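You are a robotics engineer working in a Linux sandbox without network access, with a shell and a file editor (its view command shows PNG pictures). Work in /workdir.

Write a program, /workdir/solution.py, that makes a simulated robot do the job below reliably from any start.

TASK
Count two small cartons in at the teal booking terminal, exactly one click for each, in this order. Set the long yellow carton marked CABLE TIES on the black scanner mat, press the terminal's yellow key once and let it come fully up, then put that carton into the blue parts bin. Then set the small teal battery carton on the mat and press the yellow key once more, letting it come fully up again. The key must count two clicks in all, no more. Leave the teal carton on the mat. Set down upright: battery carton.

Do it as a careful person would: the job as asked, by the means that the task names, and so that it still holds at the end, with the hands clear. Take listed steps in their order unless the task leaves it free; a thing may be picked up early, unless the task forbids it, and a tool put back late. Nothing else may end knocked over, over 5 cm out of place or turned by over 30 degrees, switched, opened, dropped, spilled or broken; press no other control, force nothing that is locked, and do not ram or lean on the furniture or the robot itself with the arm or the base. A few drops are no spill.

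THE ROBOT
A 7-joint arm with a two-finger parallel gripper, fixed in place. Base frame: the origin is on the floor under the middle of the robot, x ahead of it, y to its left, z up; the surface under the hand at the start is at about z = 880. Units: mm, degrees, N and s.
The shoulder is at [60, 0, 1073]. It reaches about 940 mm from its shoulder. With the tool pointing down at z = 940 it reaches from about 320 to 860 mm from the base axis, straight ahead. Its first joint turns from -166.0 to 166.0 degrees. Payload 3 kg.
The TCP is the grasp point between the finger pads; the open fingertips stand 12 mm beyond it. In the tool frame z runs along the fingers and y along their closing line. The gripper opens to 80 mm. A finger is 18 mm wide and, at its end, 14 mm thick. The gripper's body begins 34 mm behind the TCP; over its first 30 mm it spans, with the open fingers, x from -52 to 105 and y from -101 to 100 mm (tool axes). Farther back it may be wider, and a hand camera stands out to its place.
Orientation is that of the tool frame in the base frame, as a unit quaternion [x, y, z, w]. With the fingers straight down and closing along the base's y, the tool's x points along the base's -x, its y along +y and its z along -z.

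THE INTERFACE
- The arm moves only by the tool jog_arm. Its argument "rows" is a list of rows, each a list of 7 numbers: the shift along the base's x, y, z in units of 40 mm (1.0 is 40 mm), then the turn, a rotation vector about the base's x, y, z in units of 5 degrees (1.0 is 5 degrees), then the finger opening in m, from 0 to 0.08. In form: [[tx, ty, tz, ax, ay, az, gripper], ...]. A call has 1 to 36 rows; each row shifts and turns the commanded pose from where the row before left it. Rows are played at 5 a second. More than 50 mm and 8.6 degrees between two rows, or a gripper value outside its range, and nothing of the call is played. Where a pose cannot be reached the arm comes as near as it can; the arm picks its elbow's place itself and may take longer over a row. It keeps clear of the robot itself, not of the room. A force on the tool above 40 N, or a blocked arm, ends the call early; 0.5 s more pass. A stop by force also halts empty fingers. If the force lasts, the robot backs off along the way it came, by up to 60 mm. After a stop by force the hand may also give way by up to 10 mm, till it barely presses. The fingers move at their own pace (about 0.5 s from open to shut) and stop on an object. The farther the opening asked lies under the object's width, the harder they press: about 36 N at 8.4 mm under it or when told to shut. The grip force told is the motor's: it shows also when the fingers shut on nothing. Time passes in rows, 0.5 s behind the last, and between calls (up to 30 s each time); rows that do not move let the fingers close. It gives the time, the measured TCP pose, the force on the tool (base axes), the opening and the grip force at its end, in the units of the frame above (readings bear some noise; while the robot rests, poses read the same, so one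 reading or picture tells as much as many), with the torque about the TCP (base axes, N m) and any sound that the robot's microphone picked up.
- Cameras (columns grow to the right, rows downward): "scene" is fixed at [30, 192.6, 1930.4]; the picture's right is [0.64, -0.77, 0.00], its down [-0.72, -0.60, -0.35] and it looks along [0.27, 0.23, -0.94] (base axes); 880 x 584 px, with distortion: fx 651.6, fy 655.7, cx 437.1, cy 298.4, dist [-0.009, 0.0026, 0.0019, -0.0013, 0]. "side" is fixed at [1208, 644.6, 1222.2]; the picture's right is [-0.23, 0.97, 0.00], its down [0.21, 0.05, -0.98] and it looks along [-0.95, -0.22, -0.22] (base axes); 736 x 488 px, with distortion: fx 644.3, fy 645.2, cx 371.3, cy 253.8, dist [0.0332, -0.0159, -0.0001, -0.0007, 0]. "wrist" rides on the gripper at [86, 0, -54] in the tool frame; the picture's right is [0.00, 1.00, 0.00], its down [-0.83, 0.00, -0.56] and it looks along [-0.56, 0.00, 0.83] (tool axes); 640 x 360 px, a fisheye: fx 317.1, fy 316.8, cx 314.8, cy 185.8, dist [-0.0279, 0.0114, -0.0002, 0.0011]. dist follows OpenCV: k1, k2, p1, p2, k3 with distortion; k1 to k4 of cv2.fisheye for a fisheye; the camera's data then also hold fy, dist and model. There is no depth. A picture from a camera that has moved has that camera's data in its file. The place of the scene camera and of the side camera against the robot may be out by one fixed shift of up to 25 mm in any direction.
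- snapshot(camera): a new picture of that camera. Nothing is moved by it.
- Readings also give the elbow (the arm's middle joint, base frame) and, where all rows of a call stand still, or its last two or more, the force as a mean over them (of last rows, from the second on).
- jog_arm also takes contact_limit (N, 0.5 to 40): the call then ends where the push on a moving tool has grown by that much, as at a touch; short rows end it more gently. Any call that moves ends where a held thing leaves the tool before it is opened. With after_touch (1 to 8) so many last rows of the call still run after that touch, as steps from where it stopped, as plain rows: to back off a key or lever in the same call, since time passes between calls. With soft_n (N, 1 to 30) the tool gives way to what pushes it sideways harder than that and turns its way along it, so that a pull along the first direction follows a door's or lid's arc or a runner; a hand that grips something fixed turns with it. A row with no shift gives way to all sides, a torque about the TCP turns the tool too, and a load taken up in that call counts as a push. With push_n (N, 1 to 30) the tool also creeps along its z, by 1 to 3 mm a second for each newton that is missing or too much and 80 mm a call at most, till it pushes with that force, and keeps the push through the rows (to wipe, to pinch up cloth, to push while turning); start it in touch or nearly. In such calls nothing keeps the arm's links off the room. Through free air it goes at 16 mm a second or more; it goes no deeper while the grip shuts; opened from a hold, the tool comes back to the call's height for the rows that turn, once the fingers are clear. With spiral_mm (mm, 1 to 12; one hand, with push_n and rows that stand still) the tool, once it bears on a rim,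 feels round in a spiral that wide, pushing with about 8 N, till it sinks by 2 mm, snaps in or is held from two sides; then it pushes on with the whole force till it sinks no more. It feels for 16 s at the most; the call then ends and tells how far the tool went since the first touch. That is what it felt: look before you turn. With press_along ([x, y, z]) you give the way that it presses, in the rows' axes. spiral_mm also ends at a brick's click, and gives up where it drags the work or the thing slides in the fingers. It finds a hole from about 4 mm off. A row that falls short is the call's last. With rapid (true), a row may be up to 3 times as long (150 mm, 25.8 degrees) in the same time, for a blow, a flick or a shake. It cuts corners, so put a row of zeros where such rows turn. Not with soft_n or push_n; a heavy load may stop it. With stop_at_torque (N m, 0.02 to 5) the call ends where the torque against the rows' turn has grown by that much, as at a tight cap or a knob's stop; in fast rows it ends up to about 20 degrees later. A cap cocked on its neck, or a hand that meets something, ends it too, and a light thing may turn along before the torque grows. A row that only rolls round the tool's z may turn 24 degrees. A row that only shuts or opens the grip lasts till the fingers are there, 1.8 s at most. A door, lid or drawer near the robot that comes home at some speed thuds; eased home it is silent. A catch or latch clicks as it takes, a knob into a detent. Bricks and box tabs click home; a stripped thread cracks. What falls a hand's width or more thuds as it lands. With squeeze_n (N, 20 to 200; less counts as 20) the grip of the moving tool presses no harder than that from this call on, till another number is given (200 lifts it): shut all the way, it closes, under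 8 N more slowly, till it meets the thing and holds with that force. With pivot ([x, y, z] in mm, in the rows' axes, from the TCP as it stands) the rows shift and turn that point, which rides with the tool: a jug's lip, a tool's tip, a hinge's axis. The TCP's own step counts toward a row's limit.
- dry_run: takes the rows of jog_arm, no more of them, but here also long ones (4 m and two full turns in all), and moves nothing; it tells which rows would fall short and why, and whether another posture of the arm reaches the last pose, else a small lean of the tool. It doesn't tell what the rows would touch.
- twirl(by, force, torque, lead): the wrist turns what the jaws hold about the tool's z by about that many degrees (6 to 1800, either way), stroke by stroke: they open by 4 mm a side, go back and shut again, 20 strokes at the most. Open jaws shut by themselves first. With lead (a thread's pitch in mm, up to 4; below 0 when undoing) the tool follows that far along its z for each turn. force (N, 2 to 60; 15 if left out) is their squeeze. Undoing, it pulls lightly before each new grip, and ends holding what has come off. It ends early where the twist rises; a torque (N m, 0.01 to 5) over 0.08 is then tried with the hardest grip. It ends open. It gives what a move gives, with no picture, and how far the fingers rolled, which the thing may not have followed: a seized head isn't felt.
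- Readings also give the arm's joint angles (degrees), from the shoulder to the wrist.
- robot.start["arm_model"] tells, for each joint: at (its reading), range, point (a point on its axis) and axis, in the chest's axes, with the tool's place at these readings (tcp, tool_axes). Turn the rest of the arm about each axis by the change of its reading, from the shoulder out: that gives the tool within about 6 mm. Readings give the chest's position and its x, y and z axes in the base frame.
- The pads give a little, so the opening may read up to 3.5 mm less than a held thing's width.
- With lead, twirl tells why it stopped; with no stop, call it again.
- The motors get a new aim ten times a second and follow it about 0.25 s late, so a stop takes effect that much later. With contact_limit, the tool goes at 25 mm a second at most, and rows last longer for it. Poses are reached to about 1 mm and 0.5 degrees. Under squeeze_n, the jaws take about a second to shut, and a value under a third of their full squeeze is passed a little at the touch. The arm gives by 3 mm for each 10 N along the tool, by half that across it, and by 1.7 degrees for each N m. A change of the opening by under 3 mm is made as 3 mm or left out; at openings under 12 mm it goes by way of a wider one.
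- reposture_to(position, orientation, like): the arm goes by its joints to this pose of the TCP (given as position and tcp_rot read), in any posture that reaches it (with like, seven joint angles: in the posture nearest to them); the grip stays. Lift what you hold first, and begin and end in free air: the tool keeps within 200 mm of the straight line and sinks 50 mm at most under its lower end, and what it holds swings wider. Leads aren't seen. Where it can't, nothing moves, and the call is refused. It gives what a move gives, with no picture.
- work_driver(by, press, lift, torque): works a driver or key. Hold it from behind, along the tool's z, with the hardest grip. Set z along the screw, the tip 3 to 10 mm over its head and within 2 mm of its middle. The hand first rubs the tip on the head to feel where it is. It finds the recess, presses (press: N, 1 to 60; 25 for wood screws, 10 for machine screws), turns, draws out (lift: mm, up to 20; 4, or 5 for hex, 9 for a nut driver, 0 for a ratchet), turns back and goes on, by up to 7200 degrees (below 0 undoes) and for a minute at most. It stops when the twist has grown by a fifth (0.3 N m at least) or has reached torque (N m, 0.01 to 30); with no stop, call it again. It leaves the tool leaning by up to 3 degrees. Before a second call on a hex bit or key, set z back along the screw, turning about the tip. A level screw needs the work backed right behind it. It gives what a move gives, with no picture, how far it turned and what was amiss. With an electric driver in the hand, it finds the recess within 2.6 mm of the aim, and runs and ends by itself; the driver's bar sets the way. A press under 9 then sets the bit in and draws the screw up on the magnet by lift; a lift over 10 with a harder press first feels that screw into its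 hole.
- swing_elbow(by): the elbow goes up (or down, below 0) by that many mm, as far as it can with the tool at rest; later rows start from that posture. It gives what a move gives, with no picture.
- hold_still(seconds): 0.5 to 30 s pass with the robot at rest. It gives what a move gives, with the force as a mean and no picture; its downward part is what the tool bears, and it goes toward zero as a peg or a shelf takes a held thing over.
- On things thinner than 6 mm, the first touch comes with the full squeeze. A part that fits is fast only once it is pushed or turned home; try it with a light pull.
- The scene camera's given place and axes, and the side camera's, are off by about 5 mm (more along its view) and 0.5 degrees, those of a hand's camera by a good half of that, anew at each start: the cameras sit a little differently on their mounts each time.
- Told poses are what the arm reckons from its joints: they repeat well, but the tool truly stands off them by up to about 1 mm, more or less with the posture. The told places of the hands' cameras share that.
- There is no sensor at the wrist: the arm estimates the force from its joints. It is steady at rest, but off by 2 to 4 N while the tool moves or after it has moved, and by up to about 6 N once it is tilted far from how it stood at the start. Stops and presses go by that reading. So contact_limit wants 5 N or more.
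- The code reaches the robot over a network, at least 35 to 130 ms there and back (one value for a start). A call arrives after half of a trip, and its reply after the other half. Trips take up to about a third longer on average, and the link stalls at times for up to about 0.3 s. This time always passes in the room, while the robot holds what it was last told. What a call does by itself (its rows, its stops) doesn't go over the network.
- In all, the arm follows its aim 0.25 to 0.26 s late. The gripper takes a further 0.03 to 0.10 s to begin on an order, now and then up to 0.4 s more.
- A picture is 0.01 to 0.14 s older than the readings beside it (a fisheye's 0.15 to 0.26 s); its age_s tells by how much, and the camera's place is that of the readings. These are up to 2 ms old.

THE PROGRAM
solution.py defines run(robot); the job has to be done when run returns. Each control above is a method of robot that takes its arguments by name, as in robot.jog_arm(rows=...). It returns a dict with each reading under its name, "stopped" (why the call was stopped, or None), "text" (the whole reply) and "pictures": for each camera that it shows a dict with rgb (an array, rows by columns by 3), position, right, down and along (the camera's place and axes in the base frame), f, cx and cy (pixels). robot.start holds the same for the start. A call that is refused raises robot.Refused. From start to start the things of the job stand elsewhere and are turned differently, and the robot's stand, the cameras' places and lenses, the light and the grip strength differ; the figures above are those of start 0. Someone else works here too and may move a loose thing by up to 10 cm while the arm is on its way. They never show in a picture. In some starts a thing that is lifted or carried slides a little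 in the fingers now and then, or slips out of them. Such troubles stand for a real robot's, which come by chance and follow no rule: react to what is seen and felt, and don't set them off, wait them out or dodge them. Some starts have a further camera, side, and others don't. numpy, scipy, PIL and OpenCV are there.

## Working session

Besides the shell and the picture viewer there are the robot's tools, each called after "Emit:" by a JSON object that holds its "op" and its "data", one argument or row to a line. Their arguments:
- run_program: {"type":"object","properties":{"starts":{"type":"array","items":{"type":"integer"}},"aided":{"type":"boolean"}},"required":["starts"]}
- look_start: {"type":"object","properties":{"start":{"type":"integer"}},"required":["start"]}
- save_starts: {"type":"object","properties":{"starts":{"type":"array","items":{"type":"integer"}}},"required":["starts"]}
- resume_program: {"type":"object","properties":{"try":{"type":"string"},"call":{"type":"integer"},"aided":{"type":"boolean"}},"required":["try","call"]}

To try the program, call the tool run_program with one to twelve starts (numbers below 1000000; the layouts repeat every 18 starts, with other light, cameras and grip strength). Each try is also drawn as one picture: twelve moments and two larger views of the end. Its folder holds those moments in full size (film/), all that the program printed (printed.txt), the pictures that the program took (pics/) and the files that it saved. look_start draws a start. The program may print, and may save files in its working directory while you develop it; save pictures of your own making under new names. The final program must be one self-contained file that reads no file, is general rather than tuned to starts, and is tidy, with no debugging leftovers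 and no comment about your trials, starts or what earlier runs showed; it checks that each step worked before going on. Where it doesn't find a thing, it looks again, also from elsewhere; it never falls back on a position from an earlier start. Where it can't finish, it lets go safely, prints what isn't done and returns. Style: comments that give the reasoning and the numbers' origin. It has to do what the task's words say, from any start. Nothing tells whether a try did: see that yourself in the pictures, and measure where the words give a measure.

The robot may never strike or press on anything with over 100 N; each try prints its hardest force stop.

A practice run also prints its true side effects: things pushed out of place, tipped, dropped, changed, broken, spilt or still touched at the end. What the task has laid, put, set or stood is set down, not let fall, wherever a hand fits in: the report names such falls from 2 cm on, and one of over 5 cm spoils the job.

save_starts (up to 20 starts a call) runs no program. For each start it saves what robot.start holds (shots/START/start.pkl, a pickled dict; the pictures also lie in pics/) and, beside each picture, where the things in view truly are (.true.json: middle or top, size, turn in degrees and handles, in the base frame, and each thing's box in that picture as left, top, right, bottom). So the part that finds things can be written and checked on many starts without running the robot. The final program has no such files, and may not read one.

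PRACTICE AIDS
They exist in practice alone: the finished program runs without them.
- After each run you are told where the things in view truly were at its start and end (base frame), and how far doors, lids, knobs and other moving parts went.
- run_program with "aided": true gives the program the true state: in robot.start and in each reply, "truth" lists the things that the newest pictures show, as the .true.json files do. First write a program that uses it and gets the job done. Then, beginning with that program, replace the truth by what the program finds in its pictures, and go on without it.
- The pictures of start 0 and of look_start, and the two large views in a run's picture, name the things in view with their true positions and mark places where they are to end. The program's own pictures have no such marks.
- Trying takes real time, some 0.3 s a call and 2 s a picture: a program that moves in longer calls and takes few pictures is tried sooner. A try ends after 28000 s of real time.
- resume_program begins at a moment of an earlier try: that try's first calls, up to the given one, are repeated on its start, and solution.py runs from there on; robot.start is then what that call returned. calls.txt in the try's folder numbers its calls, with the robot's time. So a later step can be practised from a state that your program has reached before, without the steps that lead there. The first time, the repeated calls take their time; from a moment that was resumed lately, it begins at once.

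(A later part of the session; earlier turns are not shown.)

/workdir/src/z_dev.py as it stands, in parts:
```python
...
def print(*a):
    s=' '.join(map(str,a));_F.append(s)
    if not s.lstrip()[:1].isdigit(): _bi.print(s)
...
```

```bash
cd /workdir && sed -n 945,1270p solution.py
```

```text
# ---------------------------------------------------------------------------------------------

SEEN = 0.52  # a score from which a fit is believed: a thing wholly out of view gets 0.4
TRIES = 12  # for each step; every slip of a carton uses one up
OVER_KEY = 4.0  # where the stroke begins; the cap's height is known to 2
# The first stroke covers those 4 and 2, the key's travel of 3, and 3 that the arm gives under a
# push of 10.  The others follow only if there was no click: a stiff key makes it give 6 more.
KEY_STROKES = (OVER_KEY + 2 + 3 + 3, 3, 3)
HARDEST_PRESS = 28  # N; no control takes over 25
LABELS = {"ties": "the CABLE TIES carton", "cells": "the battery carton", "mat": "the scanner mat",
          "terminal": "the booking terminal", "bin": "the parts bin", "device": "the green box"}


class Job:
    def __init__(self, robot):
        self.arm, self.room = Arm(robot), Room()
        self.things = self.room.things
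        self.gains = {}  # each camera's white balance
        self.scene_error = Frame()  # corrects the scene camera's told place, in the base frame
        self.mount = Frame()  # corrects the hand camera's, in the tool frame
        self.glimpsed = {}  # the loose things as the scene camera last showed them
        self.held = None  # the name of the carton that was last gripped
        self.taken_from = None  # the hand's pose at that grip
        self.first_sight = None  # the view of it and its place as gripped, in the tool frame
        self.clicks = collections.Counter()  # how often the key has clicked for each carton
        self.station = 0.0  # the bearing of the work from the robot

    # -- Moving ---------------------------------------------------------------------------------

    def hand_opening(self):
        return self.arm.width if self.arm.load else max(self.arm.width, self.arm.opening)

    def route(self, goal, then=()):
        """The shortest clear way to the goal from which the arm also reaches `then`, or None."""
        start, opening, load = self.arm.pose, self.hand_opening(), self.arm.load
        at_ends = self.room.clearance([start, goal], opening, load)  # no way is clearer than its ends

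        @functools.lru_cache(maxsize=None)
        def judge_leg(begin, end):
            poses = sweep([begin, end], stride=12) or [end]
            if max(map(overreach, poses)) > overreach(start) + 1:
                return np.inf
            gap = self.room.clearance(poses, opening, load)
            return 5 * tightness(gap, min(8, at_ends - 1.5), min(22, at_ends))

        def judge(waypoints):
            cost = max(judge_leg(*waypoints[:2]), judge_leg(*waypoints[2:]))  # many ways share these
            return cost if cost == np.inf else max(cost, judge_leg(*waypoints[1:3]))

        for _, waypoints in itertools.islice(ranked(detours(start, goal), judge), 3):
            if self.arm.can_follow(waypoints[1:] + list(then)):
                return waypoints[1:]
        return None

    def choose(self, options, judge, purpose):
        """The best approach that the arm can get to, and the way to its hover pose."""
        for _, approach in itertools.islice(ranked(options, judge), 15):
            way = self.route(approach.hover, [approach.pose, *approach.onward])
            if way:
                return approach, way
        raise Hindered(f"no clear way {purpose}")

    def judge_approach(self, approach, load=None, least=4, ample=11):
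        if overreach(approach.hover) or overreach(approach.pose):
            return np.inf
        gap = self.room.clearance([approach.pose], approach.opening, load, touching_down=True)
        if gap >= least:
            poses = sweep([approach.pose, approach.hover], stride=15) or [approach.pose]
            gap = min(gap, self.room.clearance(poses, approach.opening, load, touching_down=True))
        return tightness(gap, least, ample)

    def turning_cost(self, pose):
        return 0.1 * abs(hand_angles(pose)[0] - hand_angles(self.arm.pose)[0])

    def stand_back(self, swing=0.0):
        """Go where the camera overlooks the bench: 380 from the shoulder, which is well short of
        the scanner, and 320 over the bench."""
        place = SHOULDER + turn("z", self.station + swing) @ (380, 0, BENCH + 320 - SHOULDER[2])
        goal = hand_pose(place, inward(place), 5)
        if "mat" in self.things:
            way = self.route(goal)
        else:
            # With the scanner's place unknown, the hand first draws straight in, as far as the
            # arm's own body lets it.  Lower down, the hand has more room under the forearm.
            here = self.arm.pose
            pull = max(length((here.p - SHOULDER)[:2]) - 380, 0) * turn("z", inward(here.p))[:, 0]
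            ways = ([here.moved(share * pull + (place[2] - sink - here.p[2]) * UP), goal]
                    for share in (1, 0.5, 0) for sink in (0, 60))
            way = next(filter(self.arm.can_follow, ways), None)
        if not way:
            raise Hindered("no clear way back from the bench")
        self.arm.go(*way)
        self.arm.raise_elbow()

    # -- Looking --------------------------------------------------------------------------------

    def view(self, camera, rebalance=False):
        """A new view.  Only an overview of the bench serves to set the white balance."""
        picture = self.arm.picture(camera)
        if rebalance:
            self.gains[camera] = white_balance(picture)
        return View(picture, self.gains[camera])

    def scene_view(self):
        return self.view("scene").moved(self.scene_error)

    def hand_view(self, at_carton=False):
        """The fingers may hide a part of anything, except of a carton that is between them."""
        pose = self.arm.pose
        view = self.view("wrist").moved(pose @ self.mount @ pose.inverse())
        return view if at_carton else self.past_hand(view)

    def past_hand(self, view):
        pose, load = self.arm.pose, self.arm.load
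        view = view.without([(pose @ frame, solid) for frame, solid in fingers(round(self.arm.width))])
        return view.without([(pose @ load.frame, load.model.shape)], border=8) if load else view

    def surface(self, place):
        """The height of what a carton would stand on there, the bin aside."""
        mat = self.things.get("mat")
        on_mat = mat and (np.abs(mat.frame.inverse()(place)[:2]) < MAT_HALF).all()
        return BENCH + (MAT_THICKNESS if on_mat else 0)

    def find(self, view, name, around=SHOULDER, radius=1100, models=None):
        """The thing as the view shows it within the radius, or None.  All its models are tried,
        or just the given ones."""
        lookalike = self.things.get(LOOKALIKE.get(name))
        if lookalike:
            view = view.without([(lookalike.frame, lookalike.model.shape)])
        floor = self.surface(around) if name in LOOKALIKE else BENCH
        fits = [search(view, model, floor, around, radius) for model in models or MODELS[name]]
        # The first model is the usual one; another, such as a fallen carton, has to fit clearly better.
        best = max(filter(None, fits), default=None,
                   key=lambda fit: fit.score + 0.08 * (fit.model is MODELS[name][0]))
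        if best and name in LOOKALIKE and (rise := self.surface(best.middle()) - floor):
            best = refine(view, Thing(best.model, best.frame.moved(rise * UP)))
        return best if best and best.score > SEEN else None

    def survey(self):
        """Find everything, and the errors of both cameras by what is fixed: mat and terminal."""
        scene = self.view("scene", rebalance=True)
        rough = {name: self.find(scene, name) for name in ("mat", "terminal")}
        places = [thing.middle() for thing in rough.values() if thing] or [self.arm.pose.p]
        self.station = bearing(np.mean(places, axis=0) - SHOULDER)
        self.mount, found, sightings = Frame(), {}, []
        for swing in (0, 30, -30, 60, -60):
            self.stand_back(swing)
            view = self.past_hand(self.view("wrist", rebalance=not found.get("mat")))
            sightings.append((self.arm.pose, view))
            found = {name: found.get(name) or self.find(view, name) for name in rough}
            if all(found.values()):
                break
        else:
            raise GiveUp("not found: " + ", ".join(LABELS[name] for name in found if not found[name]))
        self.things.update(found)
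        # The mat is square; the scanner's post stands on the side to which the panel rises.
        mat, terminal = found["mat"], found["terminal"]
        quarters = round((bearing(terminal.frame.R[:, 0]) - bearing(mat.frame.R[:, 0])) / 90)
        mat.frame = mat.frame @ Frame(R=turn("z", 90 * quarters))
        # Two more sights of the mat, from either side and from as far as shows all of it.
        for swing in (55, -55):
            self.go_to_look(mat.frame((0, -50, 0)), inward(mat.frame.p) + swing, 330)
            sightings.append((self.arm.pose, self.hand_view()))
        self.mount = calibrate(sightings, [mat, terminal])
        # The scene camera may be out by 25 and 5 more; a greater difference is a false fit.
        errors = [found[name].frame.p - rough[name].frame.p for name in rough if rough[name]]
        errors = [error for error in errors if length(error) < 50]
        self.scene_error = Frame(np.mean(errors, axis=0) if errors else (0, 0, 0))
        views = [view.moved(pose @ self.mount @ pose.inverse()) for pose, view in sightings[-3:]]
        for name in ("bin", "ties", "cells", "device"):
            for view in [scene.moved(self.scene_error)] + views:
                known, fit = self.things.get(name), self.find(view, name)
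                if fit and (not known or fit.score > known.score):
                    self.things[name] = fit
                if fit and fit.score > 0.8:
                    break
        if "bin" not in self.things:
            self.look_around("bin")
        return True

    def glance(self, *names):
        """Those of the things that the scene picture shows to have been moved.  The arm may hide
        one, so only a full sight of it elsewhere counts.  That camera can be out by 15, so the
        sight has to differ from its own last one as well as from the measured place."""
        view, moved = self.scene_view(), []
        for name in filter(self.things.get, names):
            known = self.things[name]
            fit = self.find(view, name, known.middle(), 130)
            if fit and fit.model.height == known.model.height and fit.score > 0.75:
                earlier = (known, self.glimpsed.get(name, known))
                self.glimpsed[name] = fit
                if all(length(fit.frame.p - thing.frame.p) > 18 for thing in earlier):
                    self.things[name] = fit
                    moved.append(name)
        return moved

    def go_to_look(self, target, heading, distance):
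        """Point the hand camera at the target, from about that heading and that far."""
        options = []
        for swing, lean, farther in itertools.product(
                (0, 25, -25, 60, -60), (0, 12, 24, 36), (0, 35, 70, 120)):
            pose = viewpoint(target, heading + swing, lean, distance + farther)
            options.append((0.3 * abs(swing) + 0.5 * lean + 0.2 * farther, Approach(pose, pose, 0)))

        def judge(look):
            if overreach(look.pose):
                return np.inf
            return tightness(self.room.clearance([look.pose], self.hand_opening(), self.arm.load), 12, 25)

        self.arm.go(*self.choose(options, judge, "to look from")[1])
        self.arm.raise_elbow()

    def look_around(self, name):
        """Seek a thing that is not where it was: from here, and from further places till there
        is a clear sight of it.  Near its last place the search is the more thorough."""
        regions = [(SHOULDER, 1100)]
        if name in self.things:
            regions.append((self.things[name].middle(), 160))
        fits = []
        for swing in (None, 0, 30, -30, 60, -60):
            with contextlib.suppress(Hindered):
                if swing is not None:
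                    self.stand_back(swing)
                for view, region in itertools.product((self.hand_view(), self.scene_view()), regions):
                    fits += filter(None, [self.find(view, name, *region)])
            if any(fit.score > 0.7 for fit in fits):
                break
        if not fits:
            raise GiveUp(f"{LABELS[name]} is not to be found")
        self.things[name] = max(fits, key=lambda fit: fit.score)

    def inspect(self, name, heading=None, distance=180):
        """Measure a thing from close by.  From 180 a whole carton fills a third of the picture.
        Glare and shade depend on the side from which it is seen, so a miss changes that side."""
        misses = 0
        for _ in range(4):
            target, fit = self.things[name].frame.p, None
            side = (inward(target) if heading is None else heading) + (0, 40, -40, 70)[misses]
            with contextlib.suppress(Hindered):  # a place that is out of all reach was a false sight
                self.go_to_look(target, side, distance)
                view = self.hand_view()
                fit = self.find(view, name, target, 130)
                if fit and fit.model in FALLEN:
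                    fit = self.tell_posture(name, view, fit)
            if not fit:
                misses += 1
                self.look_around(name)
                continue
            self.things[name] = fit
            if length(fit.frame.p - target) < 35:  # else it was seen askance or in part
                return
        raise Hindered(f"{LABELS[name]} cannot be made out")

    def tell_posture(self, name, view, fit):
        """From one side an upright carton can have the very outline of a fallen one.  So take a
        second view, from 70 degrees aside, and give the fit that suits both of them best, if any."""
        self.things[name], place, pose = fit, fit.middle(), self.arm.pose
        self.go_to_look(place, hand_angles(pose)[0] + (70 if twist(pose) > -45 else -70), 180)
        views = (view, self.hand_view())
        pairs = [[self.find(view, name, place, 80, [model]) for view in views] for model in MODELS[name]]
        return max(filter(all, pairs), key=lambda pair: pair[0].score + pair[1].score, default=[None])[0]

    def confirm(self, name, view):
        """Check that a thing still stands where it was measured, and give its place.  A leaning
        hand sees it end on, where a fit may slide by 15 onto the print.  So only a very clear
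        fit overrules a measured outline that the picture still bears out to within 5."""
        known = self.things[name]
        fit = refine(view, known)
        if fit.score <= 0.9 and support(view, known, slack=5) > 0.85:
            return known
        if fit.score < 0.45 or fit.frame.gap_to(known.frame) > 12:
            self.things[name] = self.find(view, name, known.middle(), 130) or known
            raise Hindered(f"{LABELS[name]} is not where it was")
        return fit if fit.score > 0.9 else known

    def check_load(self, view):
        """See how the carton sits in the fingers now; tell whether it has slid or swung by more
        than the 2 mm by which it settles on being lifted."""
        first_view, as_gripped = self.first_sight
        fit = follow_print(first_view, view.moved(self.arm.pose.inverse()), as_gripped)
        slid = fit.score > 0.65 and fit.frame.gap_to(self.arm.load.frame) > 3
        if slid:
            self.arm.load = fit
        return slid

    def check_bin(self, view):
        """See from just above the bin that it has not been moved.  Past the load a fit is good
        to 5 only and may slide along the bin's sides, so another place has to suit clearly better."""
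        known = self.things["bin"]
        fit = refine(view, known)
        if fit.score < SEEN:
            fit = self.find(view, "bin", known.middle(), 130) or known
        better_by = support(view, fit, slack=5) - support(view, known, slack=5)
        if length(fit.frame.p - known.frame.p) > 7 and better_by > 0.15:
            self.things["bin"] = fit
            raise Hindered("the parts bin is not where it was")

    # -- Picking and putting --------------------------------------------------------------------

    def best_bin_spot(self, load):
        return cheapest(bin_spots(self.things["bin"], load), lambda spot: self.judge_bin_spot(spot, load))

    def judge_bin_spot(self, spot, load):
        return self.judge_approach(spot, load, least=1, ample=5)

    def bin_grips(self, model):
        """The best few (cost, grip, onward poses) with which the carton can go into the bin.  Only
        the fingers' thin ends fit in there, so they are shallow; a far bin also calls for a lean."""
        best_spot = functools.lru_cache(None)(lambda grip: self.best_bin_spot(Thing(model, grip.inverse())))
        options = grips(model, range(0, 41, 5), (0, 0.5, 1), (5, 3))
        best = list(itertools.islice(ranked(options, lambda grip: best_spot(grip)[0]), 4))
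        return [(cost - best[0][0], grip, best_spot(grip)[1][:2]) for cost, grip in best]

    def plan_grip(self, name, for_bin):
        """The best grip on the carton as it stands.  If none of those for the bin can be had, a
        plain one serves to set the carton on the mat more handily.  At 16 deep the pads lie
        wholly on the card.  A far carton that lies across the reach takes a rolled hand; at
        over 20 degrees the lower finger would meet the bench."""
        carton = self.things[name]
        plain = grips(carton.model, range(-30, 31, 10), (0, 0.5, -0.5, 1, -1), (16, 10, 5))
        rolled = grips(carton.model, (0, 15, -15), (0, 1, -1), (8, 4), (10, -10, 15, -15, 20, -20))
        choices = [(200 + cost, grip, ()) for cost, grip in (*plain, *rolled)]
        if for_bin:
            choices += self.bin_grips(carton.model)
        options = [(cost + self.turning_cost(approach.pose), approach)
                   for cost, approach in grip_approaches(carton, choices)]
```

```bash
cd /workdir && sed -n 1270,1570p solution.py
```

```text
                   for cost, approach in grip_approaches(carton, choices)]
        return self.choose(options, self.judge_approach, f"to grip {LABELS[name]}")

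    def pick(self, name, for_bin):
        arm = self.arm
        arm.set_fingers(WIDEST)
        if name not in self.things:
            self.look_around(name)
        lengthwise = [self.things[name].frame @ hand_pose((0, 0, 0), end) for end in (0, 180)]
        handier = min(lengthwise, key=lambda pose: abs(twist(pose) + 15))
        self.inspect(name, hand_angles(handier)[0])
        approach, way = self.plan_grip(name, for_bin)
        arm.opening = approach.opening
        arm.go(*way)
        carton = self.confirm(name, self.hand_view())
        # The correction is within the fingers' play, so the approach needs no new plan.
        correction = carton.frame @ self.things[name].frame.inverse()
        approach = approach._replace(hover=correction @ approach.hover, pose=correction @ approach.pose)
        self.things[name] = carton
        try:
            if arm.feel(approach.pose):
                raise Hindered(f"the fingers touched something beside {LABELS[name]}")
            arm.set_fingers(0)
            # Rolled pads, 30 long, may hold the carton without lying flat on it.
            if not -5 < arm.width - carton.model.size[1] < 5 + 30 * abs(arm.pose.R[2, 1]):
                raise Hindered(f"the fingers closed to {arm.width:.0f} mm on {LABELS[name]}")
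        except Hindered:
            arm.set_fingers(approach.opening)
            arm.go(approach.hover)
            raise
        self.take_over(name)
        arm.go(arm.pose.moved(32 * UP))

    def take_over(self, name):
        """Note how the gripped carton sits in the hand, and how it looks from there.  It still
        stands where it was measured, but the fingers have squared and centred it."""
        carton, pose = self.things.pop(name), self.arm.pose
        seen = pose.inverse() @ carton.frame
        up = seen.R[:, 2]
        along = unit(np.cross((0, np.sign(seen.R[1, 1]), 0), up))
        grip = Frame(seen.p * (1, 0, 1), np.column_stack([along, np.cross(up, along), up]))
        self.held, self.taken_from, self.arm.load = name, pose, Thing(carton.model, grip)
        self.first_sight = self.hand_view(at_carton=True).moved(pose.inverse()), self.arm.load

    def plan_put(self, in_bin):
        load = self.arm.load
        if in_bin:
            return self.choose(bin_spots(self.things["bin"], load),
                               lambda spot: self.judge_bin_spot(spot, load), "into the bin")
        next_grips = self.bin_grips(load.model) if self.held == "ties" else None

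        def judge(spot):
            """There has to be room to rise after letting go, and for the carton's next grip."""
            carton = Thing(load.model, spot.pose @ load.frame)
            cost = self.judge_approach(spot._replace(hover=clear_above(spot.hover, carton)), load)
            if next_grips and cost < np.inf:
                cost += min(cheapest(grip_approaches(carton, next_grips), self.judge_approach)[0], 100)
            return cost

        try:
            return self.choose(mat_spots(self.things["mat"], load), judge, "onto the mat")
        except Hindered:
            # Another grip may do better.  Where this one was taken, the hand is known to fit.
            way = self.route(self.taken_from.moved(32 * UP))
            if way:
                self.arm.go(*way)
                self.set_down_here()
            raise

    def put(self, in_bin):
        arm = self.arm
        if "bin" in self.glance("ties", "cells", "bin") and in_bin:
            raise Hindered("the parts bin has been moved")
        spot, way = self.plan_put(in_bin)
        arm.go(*way)
        view = self.hand_view(at_carton=True)
        slid = self.check_load(view)
        if in_bin:
            self.check_bin(self.past_hand(view))
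        if slid:
            spot, way = self.plan_put(in_bin)
            arm.go(*way)
        self.lower(spot.pose, past=3 if in_bin else 6)
        if arm.pose.p[2] - spot.pose.p[2] > 12:  # more than a slide in the fingers would explain
            arm.go(spot.hover)
            self.check_load(self.hand_view(at_carton=True))
            raise Hindered("the carton met something on its way down")
        self.let_go(spot.opening, spot.hover.p[2])

    def lower(self, pose, past):
        """Lower the load till it rests, at most `past` beyond the pose.  A stop short of it
        is tried once more, for it may have come from the wandering force reading."""
        deepest = pose.moved(-past * UP)
        if self.arm.feel(deepest, gently=past + 8) and self.arm.pose.p[2] > pose.p[2] + 2:
            self.arm.feel(deepest, gently=past + 8)

    def let_go(self, opening, height):
        """Open, and rise straight to the height or on till the fingers are clear of the carton."""
        arm = self.arm
        carton = self.things[self.held] = Thing(arm.load.model, arm.pose @ arm.load.frame)
        arm.set_fingers(opening)
        arm.go(clear_above(arm.pose.moved((height - arm.pose.p[2]) * UP), carton))

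    def set_down_here(self):
        """Set the load down on whatever is straight below it."""
        arm = self.arm
        drop = arm.pose(arm.load.corners())[:, 2].min() - BENCH
        self.lower(arm.pose.moved(-drop * UP), past=6)
        self.let_go(min(arm.width + 20, WIDEST), arm.pose.p[2])

    def after_slip(self):
        """Open and rise, clear of a carton that may stand between the fingers or under them."""
        arm = self.arm
        model = MODELS[self.held][0]
        place = np.append(arm.pose.p[:2], self.surface(arm.pose.p) + model.height)
        arm.set_fingers(model.size[1] + 6)
        rise = max(place[2] + FINGERTIP + 35 - arm.pose.p[2], 0)
        if rise:
            arm.feel(arm.pose.moved(rise * UP))
        self.things[self.held] = Thing(model, Frame(place, arm.pose.R @ DOWNWARD))

    def on_mat(self, name):
        """Whether the carton, as last seen, is wholly on the mat, and upright if it has to be."""
        carton = self.things[name]
        return (lies_within(carton, self.things["mat"].frame, MAT_HALF - 10, MAT_HALF - 10)
                and (name == "ties" or carton.model is CELLS[0]))

    def in_bin(self):
        """Look into the bin along its length, and tell whether the long carton lies in it."""
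        self.things.pop("ties", None)
        bin_ = self.things["bin"].frame
        near_end = np.sign(bin_.inverse()(SHOULDER)[1]) * bin_.R[:, 1]
        self.go_to_look(bin_.p, bearing(near_end), 240)
        view = self.hand_view()
        # It may lie on either long side, and on the contents or across the rim.
        fits = [search(view, model, floor, bin_.p, 70)
                for model in TIES[:2] for floor in (BIN_CONTENTS, bin_.p[2])]
        best = max(filter(None, fits), key=lambda fit: fit.score, default=None)
        if best and best.score > 0.4:
            self.things["ties"] = best
            return best.middle()[2] < bin_.p[2] and lies_within(best, bin_, 62, 88)
        return False

    def bring_to_mat(self, name):
        """One try at setting the carton on the mat; tell whether it is seen to stand there."""
        if not self.arm.load:
            self.pick(name, for_bin=False)
        carried = self.arm.load.model
        self.put(in_bin=False)
        self.inspect(name)
        if carried in CELLS[1:] and self.things[name].model is carried:
            raise GiveUp(f"{LABELS[name]} has fallen over, and this program cannot stand it up")
        return self.on_mat(name)

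    def bring_to_bin(self):
        """One try at setting the long carton in the bin; tell whether it is seen to lie there.
        Each try begins with an empty hand, for a held carton hides much of the bin."""
        if self.arm.load:
            self.bring_to_mat("ties")
        self.inspect("bin", distance=240)
        carton = self.things.get("ties")
        if not carton or length((carton.frame.p - self.things["bin"].frame.p)[:2]) < 100:
            if self.in_bin():  # it has slipped in
                return True
        self.pick("ties", for_bin=True)
        self.put(in_bin=True)
        return self.in_bin()

    # -- The key --------------------------------------------------------------------------------

    def plan_press(self):
        """One corner of the shut fingertips on the middle of the key's cap: laid flat, they would
        meet the key's stop with a jolt.  The hand leans outward, and by choice away from the dial."""
        panel = self.things["terminal"].frame @ PANEL
        out, options = panel.R[:, 2], []
        for swing, lean, roll in itertools.product((0, 20, -20, 40, -40), (12, 18, 24, 30), (-12, 12)):
            tilted = hand_pose((0, 0, 0), swing - 90, lean, roll)
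            pose = panel @ tilted.moved(-lowest_tip(tilted, opening=0))
            options.append((0.3 * abs(swing) + lean + 0.5 * roll,
                            Approach(pose.moved(65 * out), pose.moved(OVER_KEY * out), 0)))

        def judge(press):
            if overreach(press.pose.moved(-sum(KEY_STROKES) * out)):
                return np.inf
            return self.judge_approach(press, least=OVER_KEY - 1, ample=OVER_KEY)

        return self.choose(options, judge, "to the key")

    def measure_key(self, view):
        """Correct the terminal's place by its outline, then by the middle of the key's own cap."""
        terminal = refine(view, self.things["terminal"], slack=14)
        panel = terminal.frame @ PANEL
        grid = np.array([(x, y, 0.0) for x in range(-30, 31) for y in range(-30, 31)])
        cap = grid[sample(view.mask("key"), view.project(panel(grid))) > 0.5]
        if terminal.score < 0.45 or not 350 < len(cap) < 1000:  # the cap is 26 x 24
            raise Hindered("the yellow key cannot be made out")
        self.things["terminal"] = Thing(TERMINAL, terminal.frame.moved(panel.R @ cap.mean(axis=0)))

    def press_key(self, name):
        """Press the key home in one even stroke (12 mm/s), and let it up in one.  The arm quivers
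        as it stops and starts; half way down the key, that could make it count twice."""
        arm = self.arm
        hover, (press, _) = arm.pose, self.plan_press()
        out = self.things["terminal"].frame.R @ PANEL.R[:, 2]
        heard_before = arm.clicks_heard
        try:
            arm.go(press.pose)
            idle = arm.force @ out
            for stroke in KEY_STROKES:
                if arm.clicks_heard > heard_before or arm.force @ out - idle > HARDEST_PRESS:
                    break
                if arm.push(-stroke * out, stride=2.5)["stopped"]:
                    break
            arm.push(25 * out, stride=25)
            arm.go(hover)
        finally:  # a click counts however the move ends, or a new try would book it twice
            self.clicks[name] += arm.clicks_heard - heard_before

    def book(self, name):
        """One try at counting the carton in; tell whether the key has clicked for it."""
        if not self.clicks[name]:
            if (self.arm.load or not self.on_mat(name)) and not self.bring_to_mat(name):
                return False
            self.arm.set_fingers(0)
            self.arm.go(*self.plan_press()[1])
            self.glance(name)  # from here the arm hides little of the mat
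            if self.on_mat(name):
                self.measure_key(self.hand_view())
                self.press_key(name)
        return self.clicks[name] > 0

    # -- All in order ---------------------------------------------------------------------------

    def finish(self):
        """Take the hand clear, and see from there that the battery carton still stands right."""
        if not self.arm.load:
            self.stand_back()
            fit = self.find(self.hand_view(), "cells", self.things["cells"].middle(), 130)
            self.things["cells"] = fit or self.things["cells"]
            if fit and self.on_mat("cells"):
                return True
            self.inspect("cells")
            if self.on_mat("cells"):
                self.stand_back()
                return True
        self.bring_to_mat("cells")
        return False

    def steps(self):
        return [("find the things", self.survey),
                ("set the CABLE TIES carton on the mat", lambda: self.bring_to_mat("ties")),
                ("count the CABLE TIES carton in", lambda: self.book("ties")),
                ("put the CABLE TIES carton into the bin", self.bring_to_bin),
                ("set the battery carton on the mat", lambda: self.bring_to_mat("cells")),
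                ("count the battery carton in", lambda: self.book("cells")),
                ("take the hand clear", self.finish)]

    def persist(self, task, step):
        """Try a step till it tells that it has worked."""
        slipped = False
        for _ in range(TRIES):
            try:
                if slipped:
                    slipped = False
                    self.after_slip()
                if step():
                    return
                print(f"Still to do: {task}.")
            except Slipped:
                print(f"The fingers have lost {LABELS[self.held]}.")
                slipped = True
            except Hindered as trouble:
                print(f"Hindered: {trouble}.")
        raise GiveUp(f"{TRIES} tries have failed")

    def withdraw(self):
        """Set down whatever is held, on the mat or else straight below, and take the hand clear."""
        for loaded, move in ((True, lambda: self.put(in_bin=False)), (True, self.set_down_here),
                             (False, self.stand_back)):
            with contextlib.suppress(Hindered, Slipped, self.arm.robot.Refused):
                if loaded == bool(self.arm.load):
                    move()


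def run(robot):
    job = Job(robot)
    steps = job.steps()
    for number, (task, step) in enumerate(steps):
        try:
            job.persist(task, step)
        except (GiveUp, robot.Refused) as trouble:
            job.withdraw()
            print(f"Given up: {trouble}.  Not done: {'; '.join(task for task, _ in steps[number:])}.")
            return
    for name, clicks in job.clicks.items():
        print(f"Counted in with one click: {LABELS[name]}." if clicks == 1 else
              f"Not done as asked: the key clicked {clicks} times for {LABELS[name]}.")
```

Emit:
{"op": "run_program", "data": {
  "starts": [3006,3007,3008,3009,3010,3011,3012,3013,3014,3015,3016,3017]
}}

```text
start 3006: the program ran to its end; ended at 137 s after 99 calls; force stops 0; side effects: none; picture: runs/049_start3006/film.png
truly, at the start (base frame, mm): cable tie box middle [135.0, 452.0, 900.0], turned 47.0 degrees; scanner mat top [420.0, 578.0, 884.0], turned 0.0 degrees; booking terminal scan key middle [190.0, 660.0, 938.0], slid to -0.0 (shut 0.0, open 3.0); parts bin middle [700.0, 540.0, 920.0], turned 180.0 degrees; battery box middle [372.0, 278.0, 907.0], turned -177.0 degrees; marker pen middle [630.0, 338.0, 889.0], turned 70.0 degrees
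truly, at the end (base frame, mm): cable tie box middle [700.0, 531.0, 933.0], turned 91.0 degrees; scanner mat top [420.0, 578.0, 884.0], turned 0.0 degrees; booking terminal scan key middle [190.0, 660.0, 938.0], slid to -0.0 (shut 0.0, open 3.0); parts bin middle [700.0, 540.0, 920.0], turned -180.0 degrees; battery box middle [420.0, 528.0, 911.0], turned -120.0 degrees; tagged direct box middle [0.0, 378.0, 905.0], turned 0.0 degrees; booking terminal mode dial middle [90.0, 662.0, 947.0], turned to 0.0 degrees (shut 0.0, open 100.0); booking terminal power switch middle [0.0, 667.0, 955.0], turned to 50.0 degrees (shut 0.0, open 50.0)
truly, parts that move: booking terminal scan key slides from 0 (shut) to 3 (open) mm: -0 at the start, -0 to 3 on the way, -0 at the end; booking terminal mode dial turns from 0 (shut) to 100 (open) degrees: 0 at the start, 0 to 0 on the way, 0 at the end; booking terminal power switch turns from 0 (shut) to 50 (open) degrees: 50 at the start, 50 to 50 on the way, 50 at the end
Counted in with one click: the CABLE TIES carton.
Counted in with one click: the battery carton.

start 3007: the program ran to its end; ended at 190 s after 157 calls; force stops 0; side effects: none; picture: runs/049_start3007/film.png
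truly, at the start (base frame, mm): cable tie box middle [89.0, 429.0, 900.0], turned -84.0 degrees; scanner mat top [320.0, 578.0, 884.0], turned 0.0 degrees; booking terminal scan key middle [90.0, 660.0, 938.0], slid to -0.0 (shut 0.0, open 3.0); parts bin middle [600.0, 540.0, 920.0], turned 180.0 degrees; battery box middle [443.0, 358.0, 907.0], turned -69.0 degrees; booking terminal mode dial middle [-10.0, 662.0, 947.0], turned to 0.0 degrees (shut 0.0, open 100.0); booking terminal power switch middle [-100.0, 667.0, 955.0], turned to 50.0 degrees (shut 0.0, open 50.0); tagged direct box middle [-100.0, 378.0, 905.0], turned 0.0 degrees
truly, at the end (base frame, mm): cable tie box middle [600.0, 539.0, 933.0], turned -90.0 degrees; scanner mat top [320.0, 578.0, 884.0], turned 0.0 degrees; booking terminal scan key middle [90.0, 660.0, 938.0], slid to -0.0 (shut 0.0, open 3.0); parts bin middle [600.0, 540.0, 920.0], turned 180.0 degrees; battery box middle [320.0, 527.0, 911.0], turned -120.0 degrees; tagged direct box middle [-100.0, 378.0, 905.0], turned 0.0 degrees; booking terminal mode dial middle [-10.0, 662.0, 947.0], turned to 0.0 degrees (shut 0.0, open 100.0); booking terminal power switch middle [-100.0, 667.0, 955.0], turned to 50.0 degrees (shut 0.0, open 50.0)
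truly, parts that move: booking terminal scan key slides from 0 (shut) to 3 (open) mm: -0 at the start, -0 to 3 on the way, -0 at the end; booking terminal mode dial turns from 0 (shut) to 100 (open) degrees: 0 at the start, 0 to 0 on the way, 0 at the end; booking terminal power switch turns from 0 (shut) to 50 (open) degrees: 50 at the start, 50 to 50 on the way, 50 at the end
The fingers have lost the CABLE TIES carton.
The fingers have lost the CABLE TIES carton.
The fingers have lost the CABLE TIES carton.
Counted in with one click: the CABLE TIES carton.
Counted in with one click: the battery carton.

start 3008: the program ran to its end; ended at 191 s after 153 calls; force stops 0; side effects: none; picture: runs/049_start3008/film.png
truly, at the start (base frame, mm): cable tie box middle [135.0, 535.0, 900.0], turned -132.0 degrees; scanner mat top [420.0, 578.0, 884.0], turned 0.0 degrees; booking terminal scan key middle [190.0, 660.0, 938.0], slid to -0.0 (shut 0.0, open 3.0); parts bin middle [700.0, 540.0, 920.0], turned 180.0 degrees; battery box middle [532.0, 294.0, 907.0], turned -140.0 degrees; marker pen middle [630.0, 338.0, 889.0], turned 70.0 degrees
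truly, at the end (base frame, mm): cable tie box middle [703.0, 545.0, 933.0], turned -89.0 degrees; scanner mat top [420.0, 578.0, 884.0], turned 0.0 degrees; booking terminal scan key middle [190.0, 660.0, 938.0], slid to -0.0 (shut 0.0, open 3.0); parts bin middle [702.0, 540.0, 920.0], turned -180.0 degrees; battery box middle [419.0, 527.0, 911.0], turned -120.0 degrees; tagged direct box middle [0.0, 378.0, 905.0], turned 0.0 degrees; booking terminal mode dial middle [90.0, 662.0, 947.0], turned to 0.0 degrees (shut 0.0, open 100.0); booking terminal power switch middle [0.0, 667.0, 955.0], turned to 50.0 degrees (shut 0.0, open 50.0)
truly, parts that move: booking terminal scan key slides from 0 (shut) to 3 (open) mm: -0 at the start, -0 to 3 on the way, -0 at the end; booking terminal mode dial turns from 0 (shut) to 100 (open) degrees: 0 at the start, 0 to 0 on the way, 0 at the end; booking terminal power switch turns from 0 (shut) to 50 (open) degrees: 50 at the start, 50 to 50 on the way, 50 at the end
The fingers have lost the CABLE TIES carton.
The fingers have lost the CABLE TIES carton.
The fingers have lost the battery carton.
Counted in with one click: the CABLE TIES carton.
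Counted in with one click: the battery carton.

start 3009: the program ran to its end; ended at 129 s after 101 calls; force stops 0; side effects: none; picture: runs/049_start3009/film.png
truly, at the start (base frame, mm): cable tie box middle [417.0, 134.0, 900.0], turned 135.0 degrees; scanner mat top [741.0, 147.0, 884.0], turned -45.0 degrees; booking terminal scan key middle [636.0, 368.0, 938.0], slid to -0.0 (shut 0.0, open 3.0); parts bin middle [912.0, -78.0, 920.0], turned 135.0 degrees; battery box middle [537.0, 0.0, 907.0], turned 135.0 degrees; booking terminal mode dial middle [567.0, 440.0, 947.0], turned to 0.0 degrees (shut 0.0, open 100.0); tagged direct box middle [303.0, 303.0, 905.0], turned -45.0 degrees; booking terminal power switch middle [507.0, 507.0, 955.0], turned to 50.0 degrees (shut 0.0, open 50.0)
truly, at the end (base frame, mm): cable tie box middle [909.0, -79.0, 933.0], turned -135.0 degrees; scanner mat top [741.0, 147.0, 884.0], turned -45.0 degrees; booking terminal scan key middle [636.0, 368.0, 938.0], slid to -0.0 (shut 0.0, open 3.0); parts bin middle [912.0, -78.0, 920.0], turned 135.0 degrees; battery box middle [706.0, 113.0, 911.0], turned -165.0 degrees; tagged direct box middle [303.0, 303.0, 905.0], turned -45.0 degrees
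truly, parts that move: booking terminal scan key slides from 0 (shut) to 3 (open) mm: -0 at the start, -0 to 3 on the way, -0 at the end; booking terminal mode dial turns from 0 (shut) to 100 (open) degrees: 0 at the start, 0 to 0 on the way, 0 at the end; booking terminal power switch turns from 0 (shut) to 50 (open) degrees: 50 at the start, 50 to 50 on the way, 50 at the end
Counted in with one click: the CABLE TIES carton.
Counted in with one click: the battery carton.

start 3010: the program ran to its end; ended at 139 s after 100 calls; force stops 0; side effects: none; picture: runs/049_start3010/film.png
truly, at the start (base frame, mm): cable tie box middle [130.0, 409.0, 900.0], turned 114.0 degrees; scanner mat top [320.0, 628.0, 884.0], turned 0.0 degrees; booking terminal scan key middle [90.0, 710.0, 938.0], slid to -0.0 (shut 0.0, open 3.0); parts bin middle [600.0, 590.0, 920.0], turned 180.0 degrees; battery box middle [359.0, 348.0, 907.0], turned 88.0 degrees; marker pen middle [530.0, 388.0, 889.0], turned 70.0 degrees
truly, at the end (base frame, mm): cable tie box middle [600.0, 590.0, 933.0], turned 91.0 degrees; scanner mat top [320.0, 628.0, 884.0], turned 0.0 degrees; booking terminal scan key middle [90.0, 710.0, 938.0], slid to -0.0 (shut 0.0, open 3.0); parts bin middle [600.0, 590.0, 920.0], turned 180.0 degrees; battery box middle [320.0, 565.0, 911.0], turned 60.0 degrees; tagged direct box middle [-100.0, 428.0, 905.0], turned 0.0 degrees; booking terminal mode dial middle [-10.0, 712.0, 947.0], turned to 0.0 degrees (shut 0.0, open 100.0)
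truly, parts that move: booking terminal scan key slides from 0 (shut) to 3 (open) mm: -0 at the start, -0 to 3 on the way, -0 at the end; booking terminal mode dial turns from 0 (shut) to 100 (open) degrees: 0 at the start, 0 to 0 on the way, 0 at the end; booking terminal power switch turns from 0 (shut) to 50 (open) degrees: 50 at the start, 50 to 50 on the way, 50 at the end
Counted in with one click: the CABLE TIES carton.
Counted in with one click: the battery carton.

start 3011: the program ran to its end; ended at 189 s after 150 calls; force stops 0; side effects: none; picture: runs/049_start3011/film.png
truly, at the start (base frame, mm): cable tie box middle [215.0, 438.0, 900.0], turned 26.0 degrees; scanner mat top [270.0, 678.0, 884.0], turned 0.0 degrees; booking terminal scan key middle [40.0, 760.0, 938.0], slid to -0.0 (shut 0.0, open 3.0); parts bin middle [550.0, 640.0, 920.0], turned 180.0 degrees; battery box middle [57.0, 540.0, 907.0], turned -56.0 degrees; marker pen middle [480.0, 438.0, 889.0], turned 70.0 degrees; box of fuses middle [550.0, 610.0, 898.0], turned 175.0 degrees
truly, at the end (base frame, mm): cable tie box middle [550.0, 635.0, 933.0], turned 90.0 degrees; scanner mat top [270.0, 678.0, 884.0], turned 0.0 degrees; booking terminal scan key middle [40.0, 760.0, 938.0], slid to -0.0 (shut 0.0, open 3.0); parts bin middle [550.0, 640.0, 920.0], turned -180.0 degrees; battery box middle [270.0, 628.0, 911.0], turned -105.0 degrees; tagged direct box middle [-150.0, 478.0, 905.0], turned 0.0 degrees
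truly, parts that move: booking terminal scan key slides from 0 (shut) to 3 (open) mm: -0 at the start, -0 to 3 on the way, -0 at the end; booking terminal mode dial turns from 0 (shut) to 100 (open) degrees: 0 at the start, 0 to 0 on the way, 0 at the end; booking terminal power switch turns from 0 (shut) to 50 (open) degrees: 50 at the start, 50 to 50 on the way, 50 at the end
The fingers have lost the CABLE TIES carton.
The fingers have lost the CABLE TIES carton.
The fingers have lost the battery carton.
Counted in with one click: the CABLE TIES carton.
Counted in with one click: the battery carton.

start 3012: the program ran to its end; ended at 148 s after 119 calls; force stops 0; side effects: none; picture: runs/049_start3012/film.png
truly, at the start (base frame, mm): cable tie box middle [190.0, 417.0, 900.0], turned -168.0 degrees; scanner mat top [420.0, 678.0, 884.0], turned 0.0 degrees; booking terminal scan key middle [190.0, 760.0, 938.0], slid to -0.0 (shut 0.0, open 3.0); parts bin middle [700.0, 640.0, 920.0], turned 180.0 degrees; battery box middle [342.0, 486.0, 907.0], turned -111.0 degrees
truly, at the end (base frame, mm): cable tie box middle [705.0, 629.0, 933.0], turned -97.0 degrees; scanner mat top [420.0, 678.0, 884.0], turned 0.0 degrees; booking terminal scan key middle [190.0, 760.0, 938.0], slid to -0.0 (shut 0.0, open 3.0); parts bin middle [700.0, 640.0, 920.0], turned 180.0 degrees; battery box middle [421.0, 616.0, 911.0], turned -120.0 degrees; tagged direct box middle [0.0, 478.0, 905.0], turned 0.0 degrees
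truly, parts that move: booking terminal scan key slides from 0 (shut) to 3 (open) mm: -0 at the start, -0 to 3 on the way, -0 at the end; booking terminal mode dial turns from 0 (shut) to 100 (open) degrees: 0 at the start, 0 to 0 on the way, 0 at the end; booking terminal power switch turns from 0 (shut) to 50 (open) degrees: 50 at the start, 50 to 50 on the way, 50 at the end
The fingers have lost the CABLE TIES carton.
Counted in with one click: the CABLE TIES carton.
Counted in with one click: the battery carton.

start 3013: the program ran to its end; ended at 173 s after 139 calls; force stops 0; side effects: none; picture: runs/049_start3013/film.png
truly, at the start (base frame, mm): cable tie box middle [346.0, 205.0, 900.0], turned 135.0 degrees; scanner mat top [670.0, 218.0, 884.0], turned -45.0 degrees; booking terminal scan key middle [566.0, 438.0, 938.0], slid to -0.0 (shut 0.0, open 3.0); parts bin middle [842.0, -7.0, 920.0], turned 135.0 degrees; battery box middle [467.0, 71.0, 907.0], turned 135.0 degrees; marker pen middle [649.0, -100.0, 889.0], turned 25.0 degrees
truly, at the end (base frame, mm): cable tie box middle [840.0, -10.0, 933.0], turned 45.0 degrees; scanner mat top [670.0, 218.0, 884.0], turned -45.0 degrees; booking terminal scan key middle [566.0, 438.0, 938.0], slid to -0.0 (shut 0.0, open 3.0); parts bin middle [842.0, -7.0, 920.0], turned 135.0 degrees; battery box middle [625.0, 175.0, 911.0], turned -165.0 degrees; tagged direct box middle [232.0, 373.0, 905.0], turned -45.0 degrees; booking terminal mode dial middle [496.0, 510.0, 947.0], turned to 0.0 degrees (shut 0.0, open 100.0); booking terminal power switch middle [436.0, 577.0, 955.0], turned to 50.0 degrees (shut 0.0, open 50.0)
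truly, parts that move: booking terminal scan key slides from 0 (shut) to 3 (open) mm: -0 at the start, -0 to 3 on the way, -0 at the end; booking terminal mode dial turns from 0 (shut) to 100 (open) degrees: 0 at the start, 0 to 0 on the way, 0 at the end; booking terminal power switch turns from 0 (shut) to 50 (open) degrees: 50 at the start, 50 to 50 on the way, 50 at the end
Hindered: the CABLE TIES carton is not where it was.
The fingers have lost the battery carton.
The fingers have lost the battery carton.
Counted in with one click: the CABLE TIES carton.
Counted in with one click: the battery carton.

start 3014: the program ran to its end; ended at 129 s after 99 calls; force stops 0; side effects: none; picture: runs/049_start3014/film.png
truly, at the start (base frame, mm): cable tie box middle [108.0, 437.0, 900.0], turned -17.0 degrees; scanner mat top [370.0, 578.0, 884.0], turned 0.0 degrees; booking terminal scan key middle [140.0, 660.0, 938.0], slid to -0.0 (shut 0.0, open 3.0); parts bin middle [650.0, 540.0, 920.0], turned 180.0 degrees; battery box middle [410.0, 309.0, 907.0], turned 70.0 degrees; marker pen middle [580.0, 338.0, 889.0], turned 70.0 degrees
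truly, at the end (base frame, mm): cable tie box middle [651.0, 535.0, 933.0], turned -89.0 degrees; scanner mat top [370.0, 578.0, 884.0], turned 0.0 degrees; booking terminal scan key middle [140.0, 660.0, 938.0], slid to -0.0 (shut 0.0, open 3.0); parts bin middle [650.0, 540.0, 920.0], turned 180.0 degrees; battery box middle [370.0, 527.0, 911.0], turned 60.0 degrees; tagged direct box middle [-50.0, 378.0, 905.0], turned 0.0 degrees; booking terminal mode dial middle [40.0, 662.0, 947.0], turned to 0.0 degrees (shut 0.0, open 100.0); booking terminal power switch middle [-50.0, 667.0, 955.0], turned to 50.0 degrees (shut 0.0, open 50.0)
truly, parts that move: booking terminal scan key slides from 0 (shut) to 3 (open) mm: -0 at the start, -0 to 3 on the way, -0 at the end; booking terminal mode dial turns from 0 (shut) to 100 (open) degrees: 0 at the start, 0 to 0 on the way, 0 at the end; booking terminal power switch turns from 0 (shut) to 50 (open) degrees: 50 at the start, 50 to 50 on the way, 50 at the end
Counted in with one click: the CABLE TIES carton.
Counted in with one click: the battery carton.

start 3015: the program ran to its end; ended at 136 s after 104 calls; force stops 0; side effects: none; picture: runs/049_start3015/film.png
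truly, at the start (base frame, mm): cable tie box middle [431.0, 195.0, 900.0], turned 56.0 degrees; scanner mat top [741.0, 147.0, 884.0], turned -45.0 degrees; booking terminal scan key middle [636.0, 368.0, 938.0], slid to -0.0 (shut 0.0, open 3.0); parts bin middle [912.0, -78.0, 920.0], turned 135.0 degrees; battery box middle [655.0, -38.0, 907.0], turned -111.0 degrees; tagged direct box middle [303.0, 303.0, 905.0], turned -45.0 degrees; tagged network switch middle [154.0, 479.0, 895.0], turned -40.0 degrees; booking terminal power switch middle [507.0, 507.0, 955.0], turned to 50.0 degrees (shut 0.0, open 50.0)
truly, at the end (base frame, mm): cable tie box middle [905.0, -87.0, 933.0], turned 46.0 degrees; scanner mat top [741.0, 147.0, 884.0], turned -45.0 degrees; booking terminal scan key middle [636.0, 368.0, 938.0], slid to -0.0 (shut 0.0, open 3.0); parts bin middle [913.0, -79.0, 920.0], turned 135.0 degrees; battery box middle [705.0, 112.0, 911.0], turned -165.0 degrees; tagged direct box middle [303.0, 303.0, 905.0], turned -45.0 degrees; booking terminal mode dial middle [567.0, 440.0, 947.0], turned to 0.0 degrees (shut 0.0, open 100.0); booking terminal power switch middle [507.0, 507.0, 955.0], turned to 50.0 degrees (shut 0.0, open 50.0)
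truly, parts that move: booking terminal scan key slides from 0 (shut) to 3 (open) mm: -0 at the start, -0 to 3 on the way, -0 at the end; booking terminal power switch turns from 0 (shut) to 50 (open) degrees: 50 at the start, 50 to 50 on the way, 50 at the end; booking terminal mode dial turns from 0 (shut) to 100 (open) degrees: 0 at the start, 0 to 0 on the way, 0 at the end
Counted in with one click: the CABLE TIES carton.
Counted in with one click: the battery carton.

start 3016: the program ran to its end; ended at 154 s after 110 calls; force stops 0; side effects: none; picture: runs/049_start3016/film.png
truly, at the start (base frame, mm): cable tie box middle [73.0, 466.0, 900.0], turned -58.0 degrees; scanner mat top [370.0, 628.0, 884.0], turned 0.0 degrees; booking terminal scan key middle [140.0, 710.0, 938.0], slid to -0.0 (shut 0.0, open 3.0); parts bin middle [650.0, 590.0, 920.0], turned 180.0 degrees; battery box middle [214.0, 329.0, 907.0], turned 19.0 degrees
truly, at the end (base frame, mm): cable tie box middle [650.0, 590.0, 933.0], turned -90.0 degrees; scanner mat top [370.0, 628.0, 884.0], turned 0.0 degrees; booking terminal scan key middle [140.0, 710.0, 938.0], slid to -0.0 (shut 0.0, open 3.0); parts bin middle [650.0, 590.0, 920.0], turned 180.0 degrees; battery box middle [370.0, 567.0, 911.0], turned 60.0 degrees; tagged direct box middle [-50.0, 428.0, 905.0], turned 0.0 degrees; booking terminal mode dial middle [40.0, 712.0, 947.0], turned to 0.0 degrees (shut 0.0, open 100.0)
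truly, parts that move: booking terminal scan key slides from 0 (shut) to 3 (open) mm: -0 at the start, -0 to 3 on the way, -0 at the end; booking terminal mode dial turns from 0 (shut) to 100 (open) degrees: 0 at the start, 0 to 0 on the way, 0 at the end; booking terminal power switch turns from 0 (shut) to 50 (open) degrees: 50 at the start, 50 to 50 on the way, 50 at the end
Hindered: the battery carton is not where it was.
Counted in with one click: the CABLE TIES carton.
Counted in with one click: the battery carton.

start 3017: the program ran to its end; ended at 141 s after 99 calls; force stops 0; side effects: none; picture: runs/049_start3017/film.png
truly, at the start (base frame, mm): cable tie box middle [216.0, 772.0, 900.0], turned -2.0 degrees; scanner mat top [423.0, 607.0, 884.0], turned -45.0 degrees; booking terminal scan key middle [318.0, 827.0, 938.0], slid to -0.0 (shut 0.0, open 3.0); parts bin middle [594.0, 382.0, 920.0], turned 135.0 degrees; battery box middle [169.0, 493.0, 907.0], turned -42.0 degrees
truly, at the end (base frame, mm): cable tie box middle [593.0, 381.0, 933.0], turned -135.0 degrees; scanner mat top [423.0, 607.0, 884.0], turned -45.0 degrees; booking terminal scan key middle [318.0, 827.0, 938.0], slid to -0.0 (shut 0.0, open 3.0); parts bin middle [594.0, 382.0, 920.0], turned 135.0 degrees; battery box middle [387.0, 571.0, 911.0], turned -120.0 degrees; marker pen middle [402.0, 288.0, 889.0], turned 25.0 degrees
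truly, parts that move: booking terminal scan key slides from 0 (shut) to 3 (open) mm: -0 at the start, -0 to 3 on the way, -0 at the end; booking terminal mode dial turns from 0 (shut) to 100 (open) degrees: 0 at the start, 0 to 0 on the way, 0 at the end; booking terminal power switch turns from 0 (shut) to 50 (open) degrees: 50 at the start, 50 to 50 on the way, 50 at the end
Counted in with one click: the CABLE TIES carton.
Counted in with one click: the battery carton.
```

```bash
cd /workdir && python3 -c "
from PIL import Image
import glob
fs=sorted(glob.glob('runs/049_*/film.png'))
im=Image.open(fs[0]); print(im.size)
" ; ls runs/049_start3006 runs/049_start3006/film
```

```text
(1280, 1000)
runs/049_start3006:
calls.txt
film
film.png
pics
printed.txt
solution.py

runs/049_start3006/film:
00_0s.png
01_5s.png
02_25s.png
03_35s.png
04_50s.png
05_62s.png
06_79s.png
07_84s.png
08_101s.png
09_108s.png
10_127s.png
11_137s.png
```

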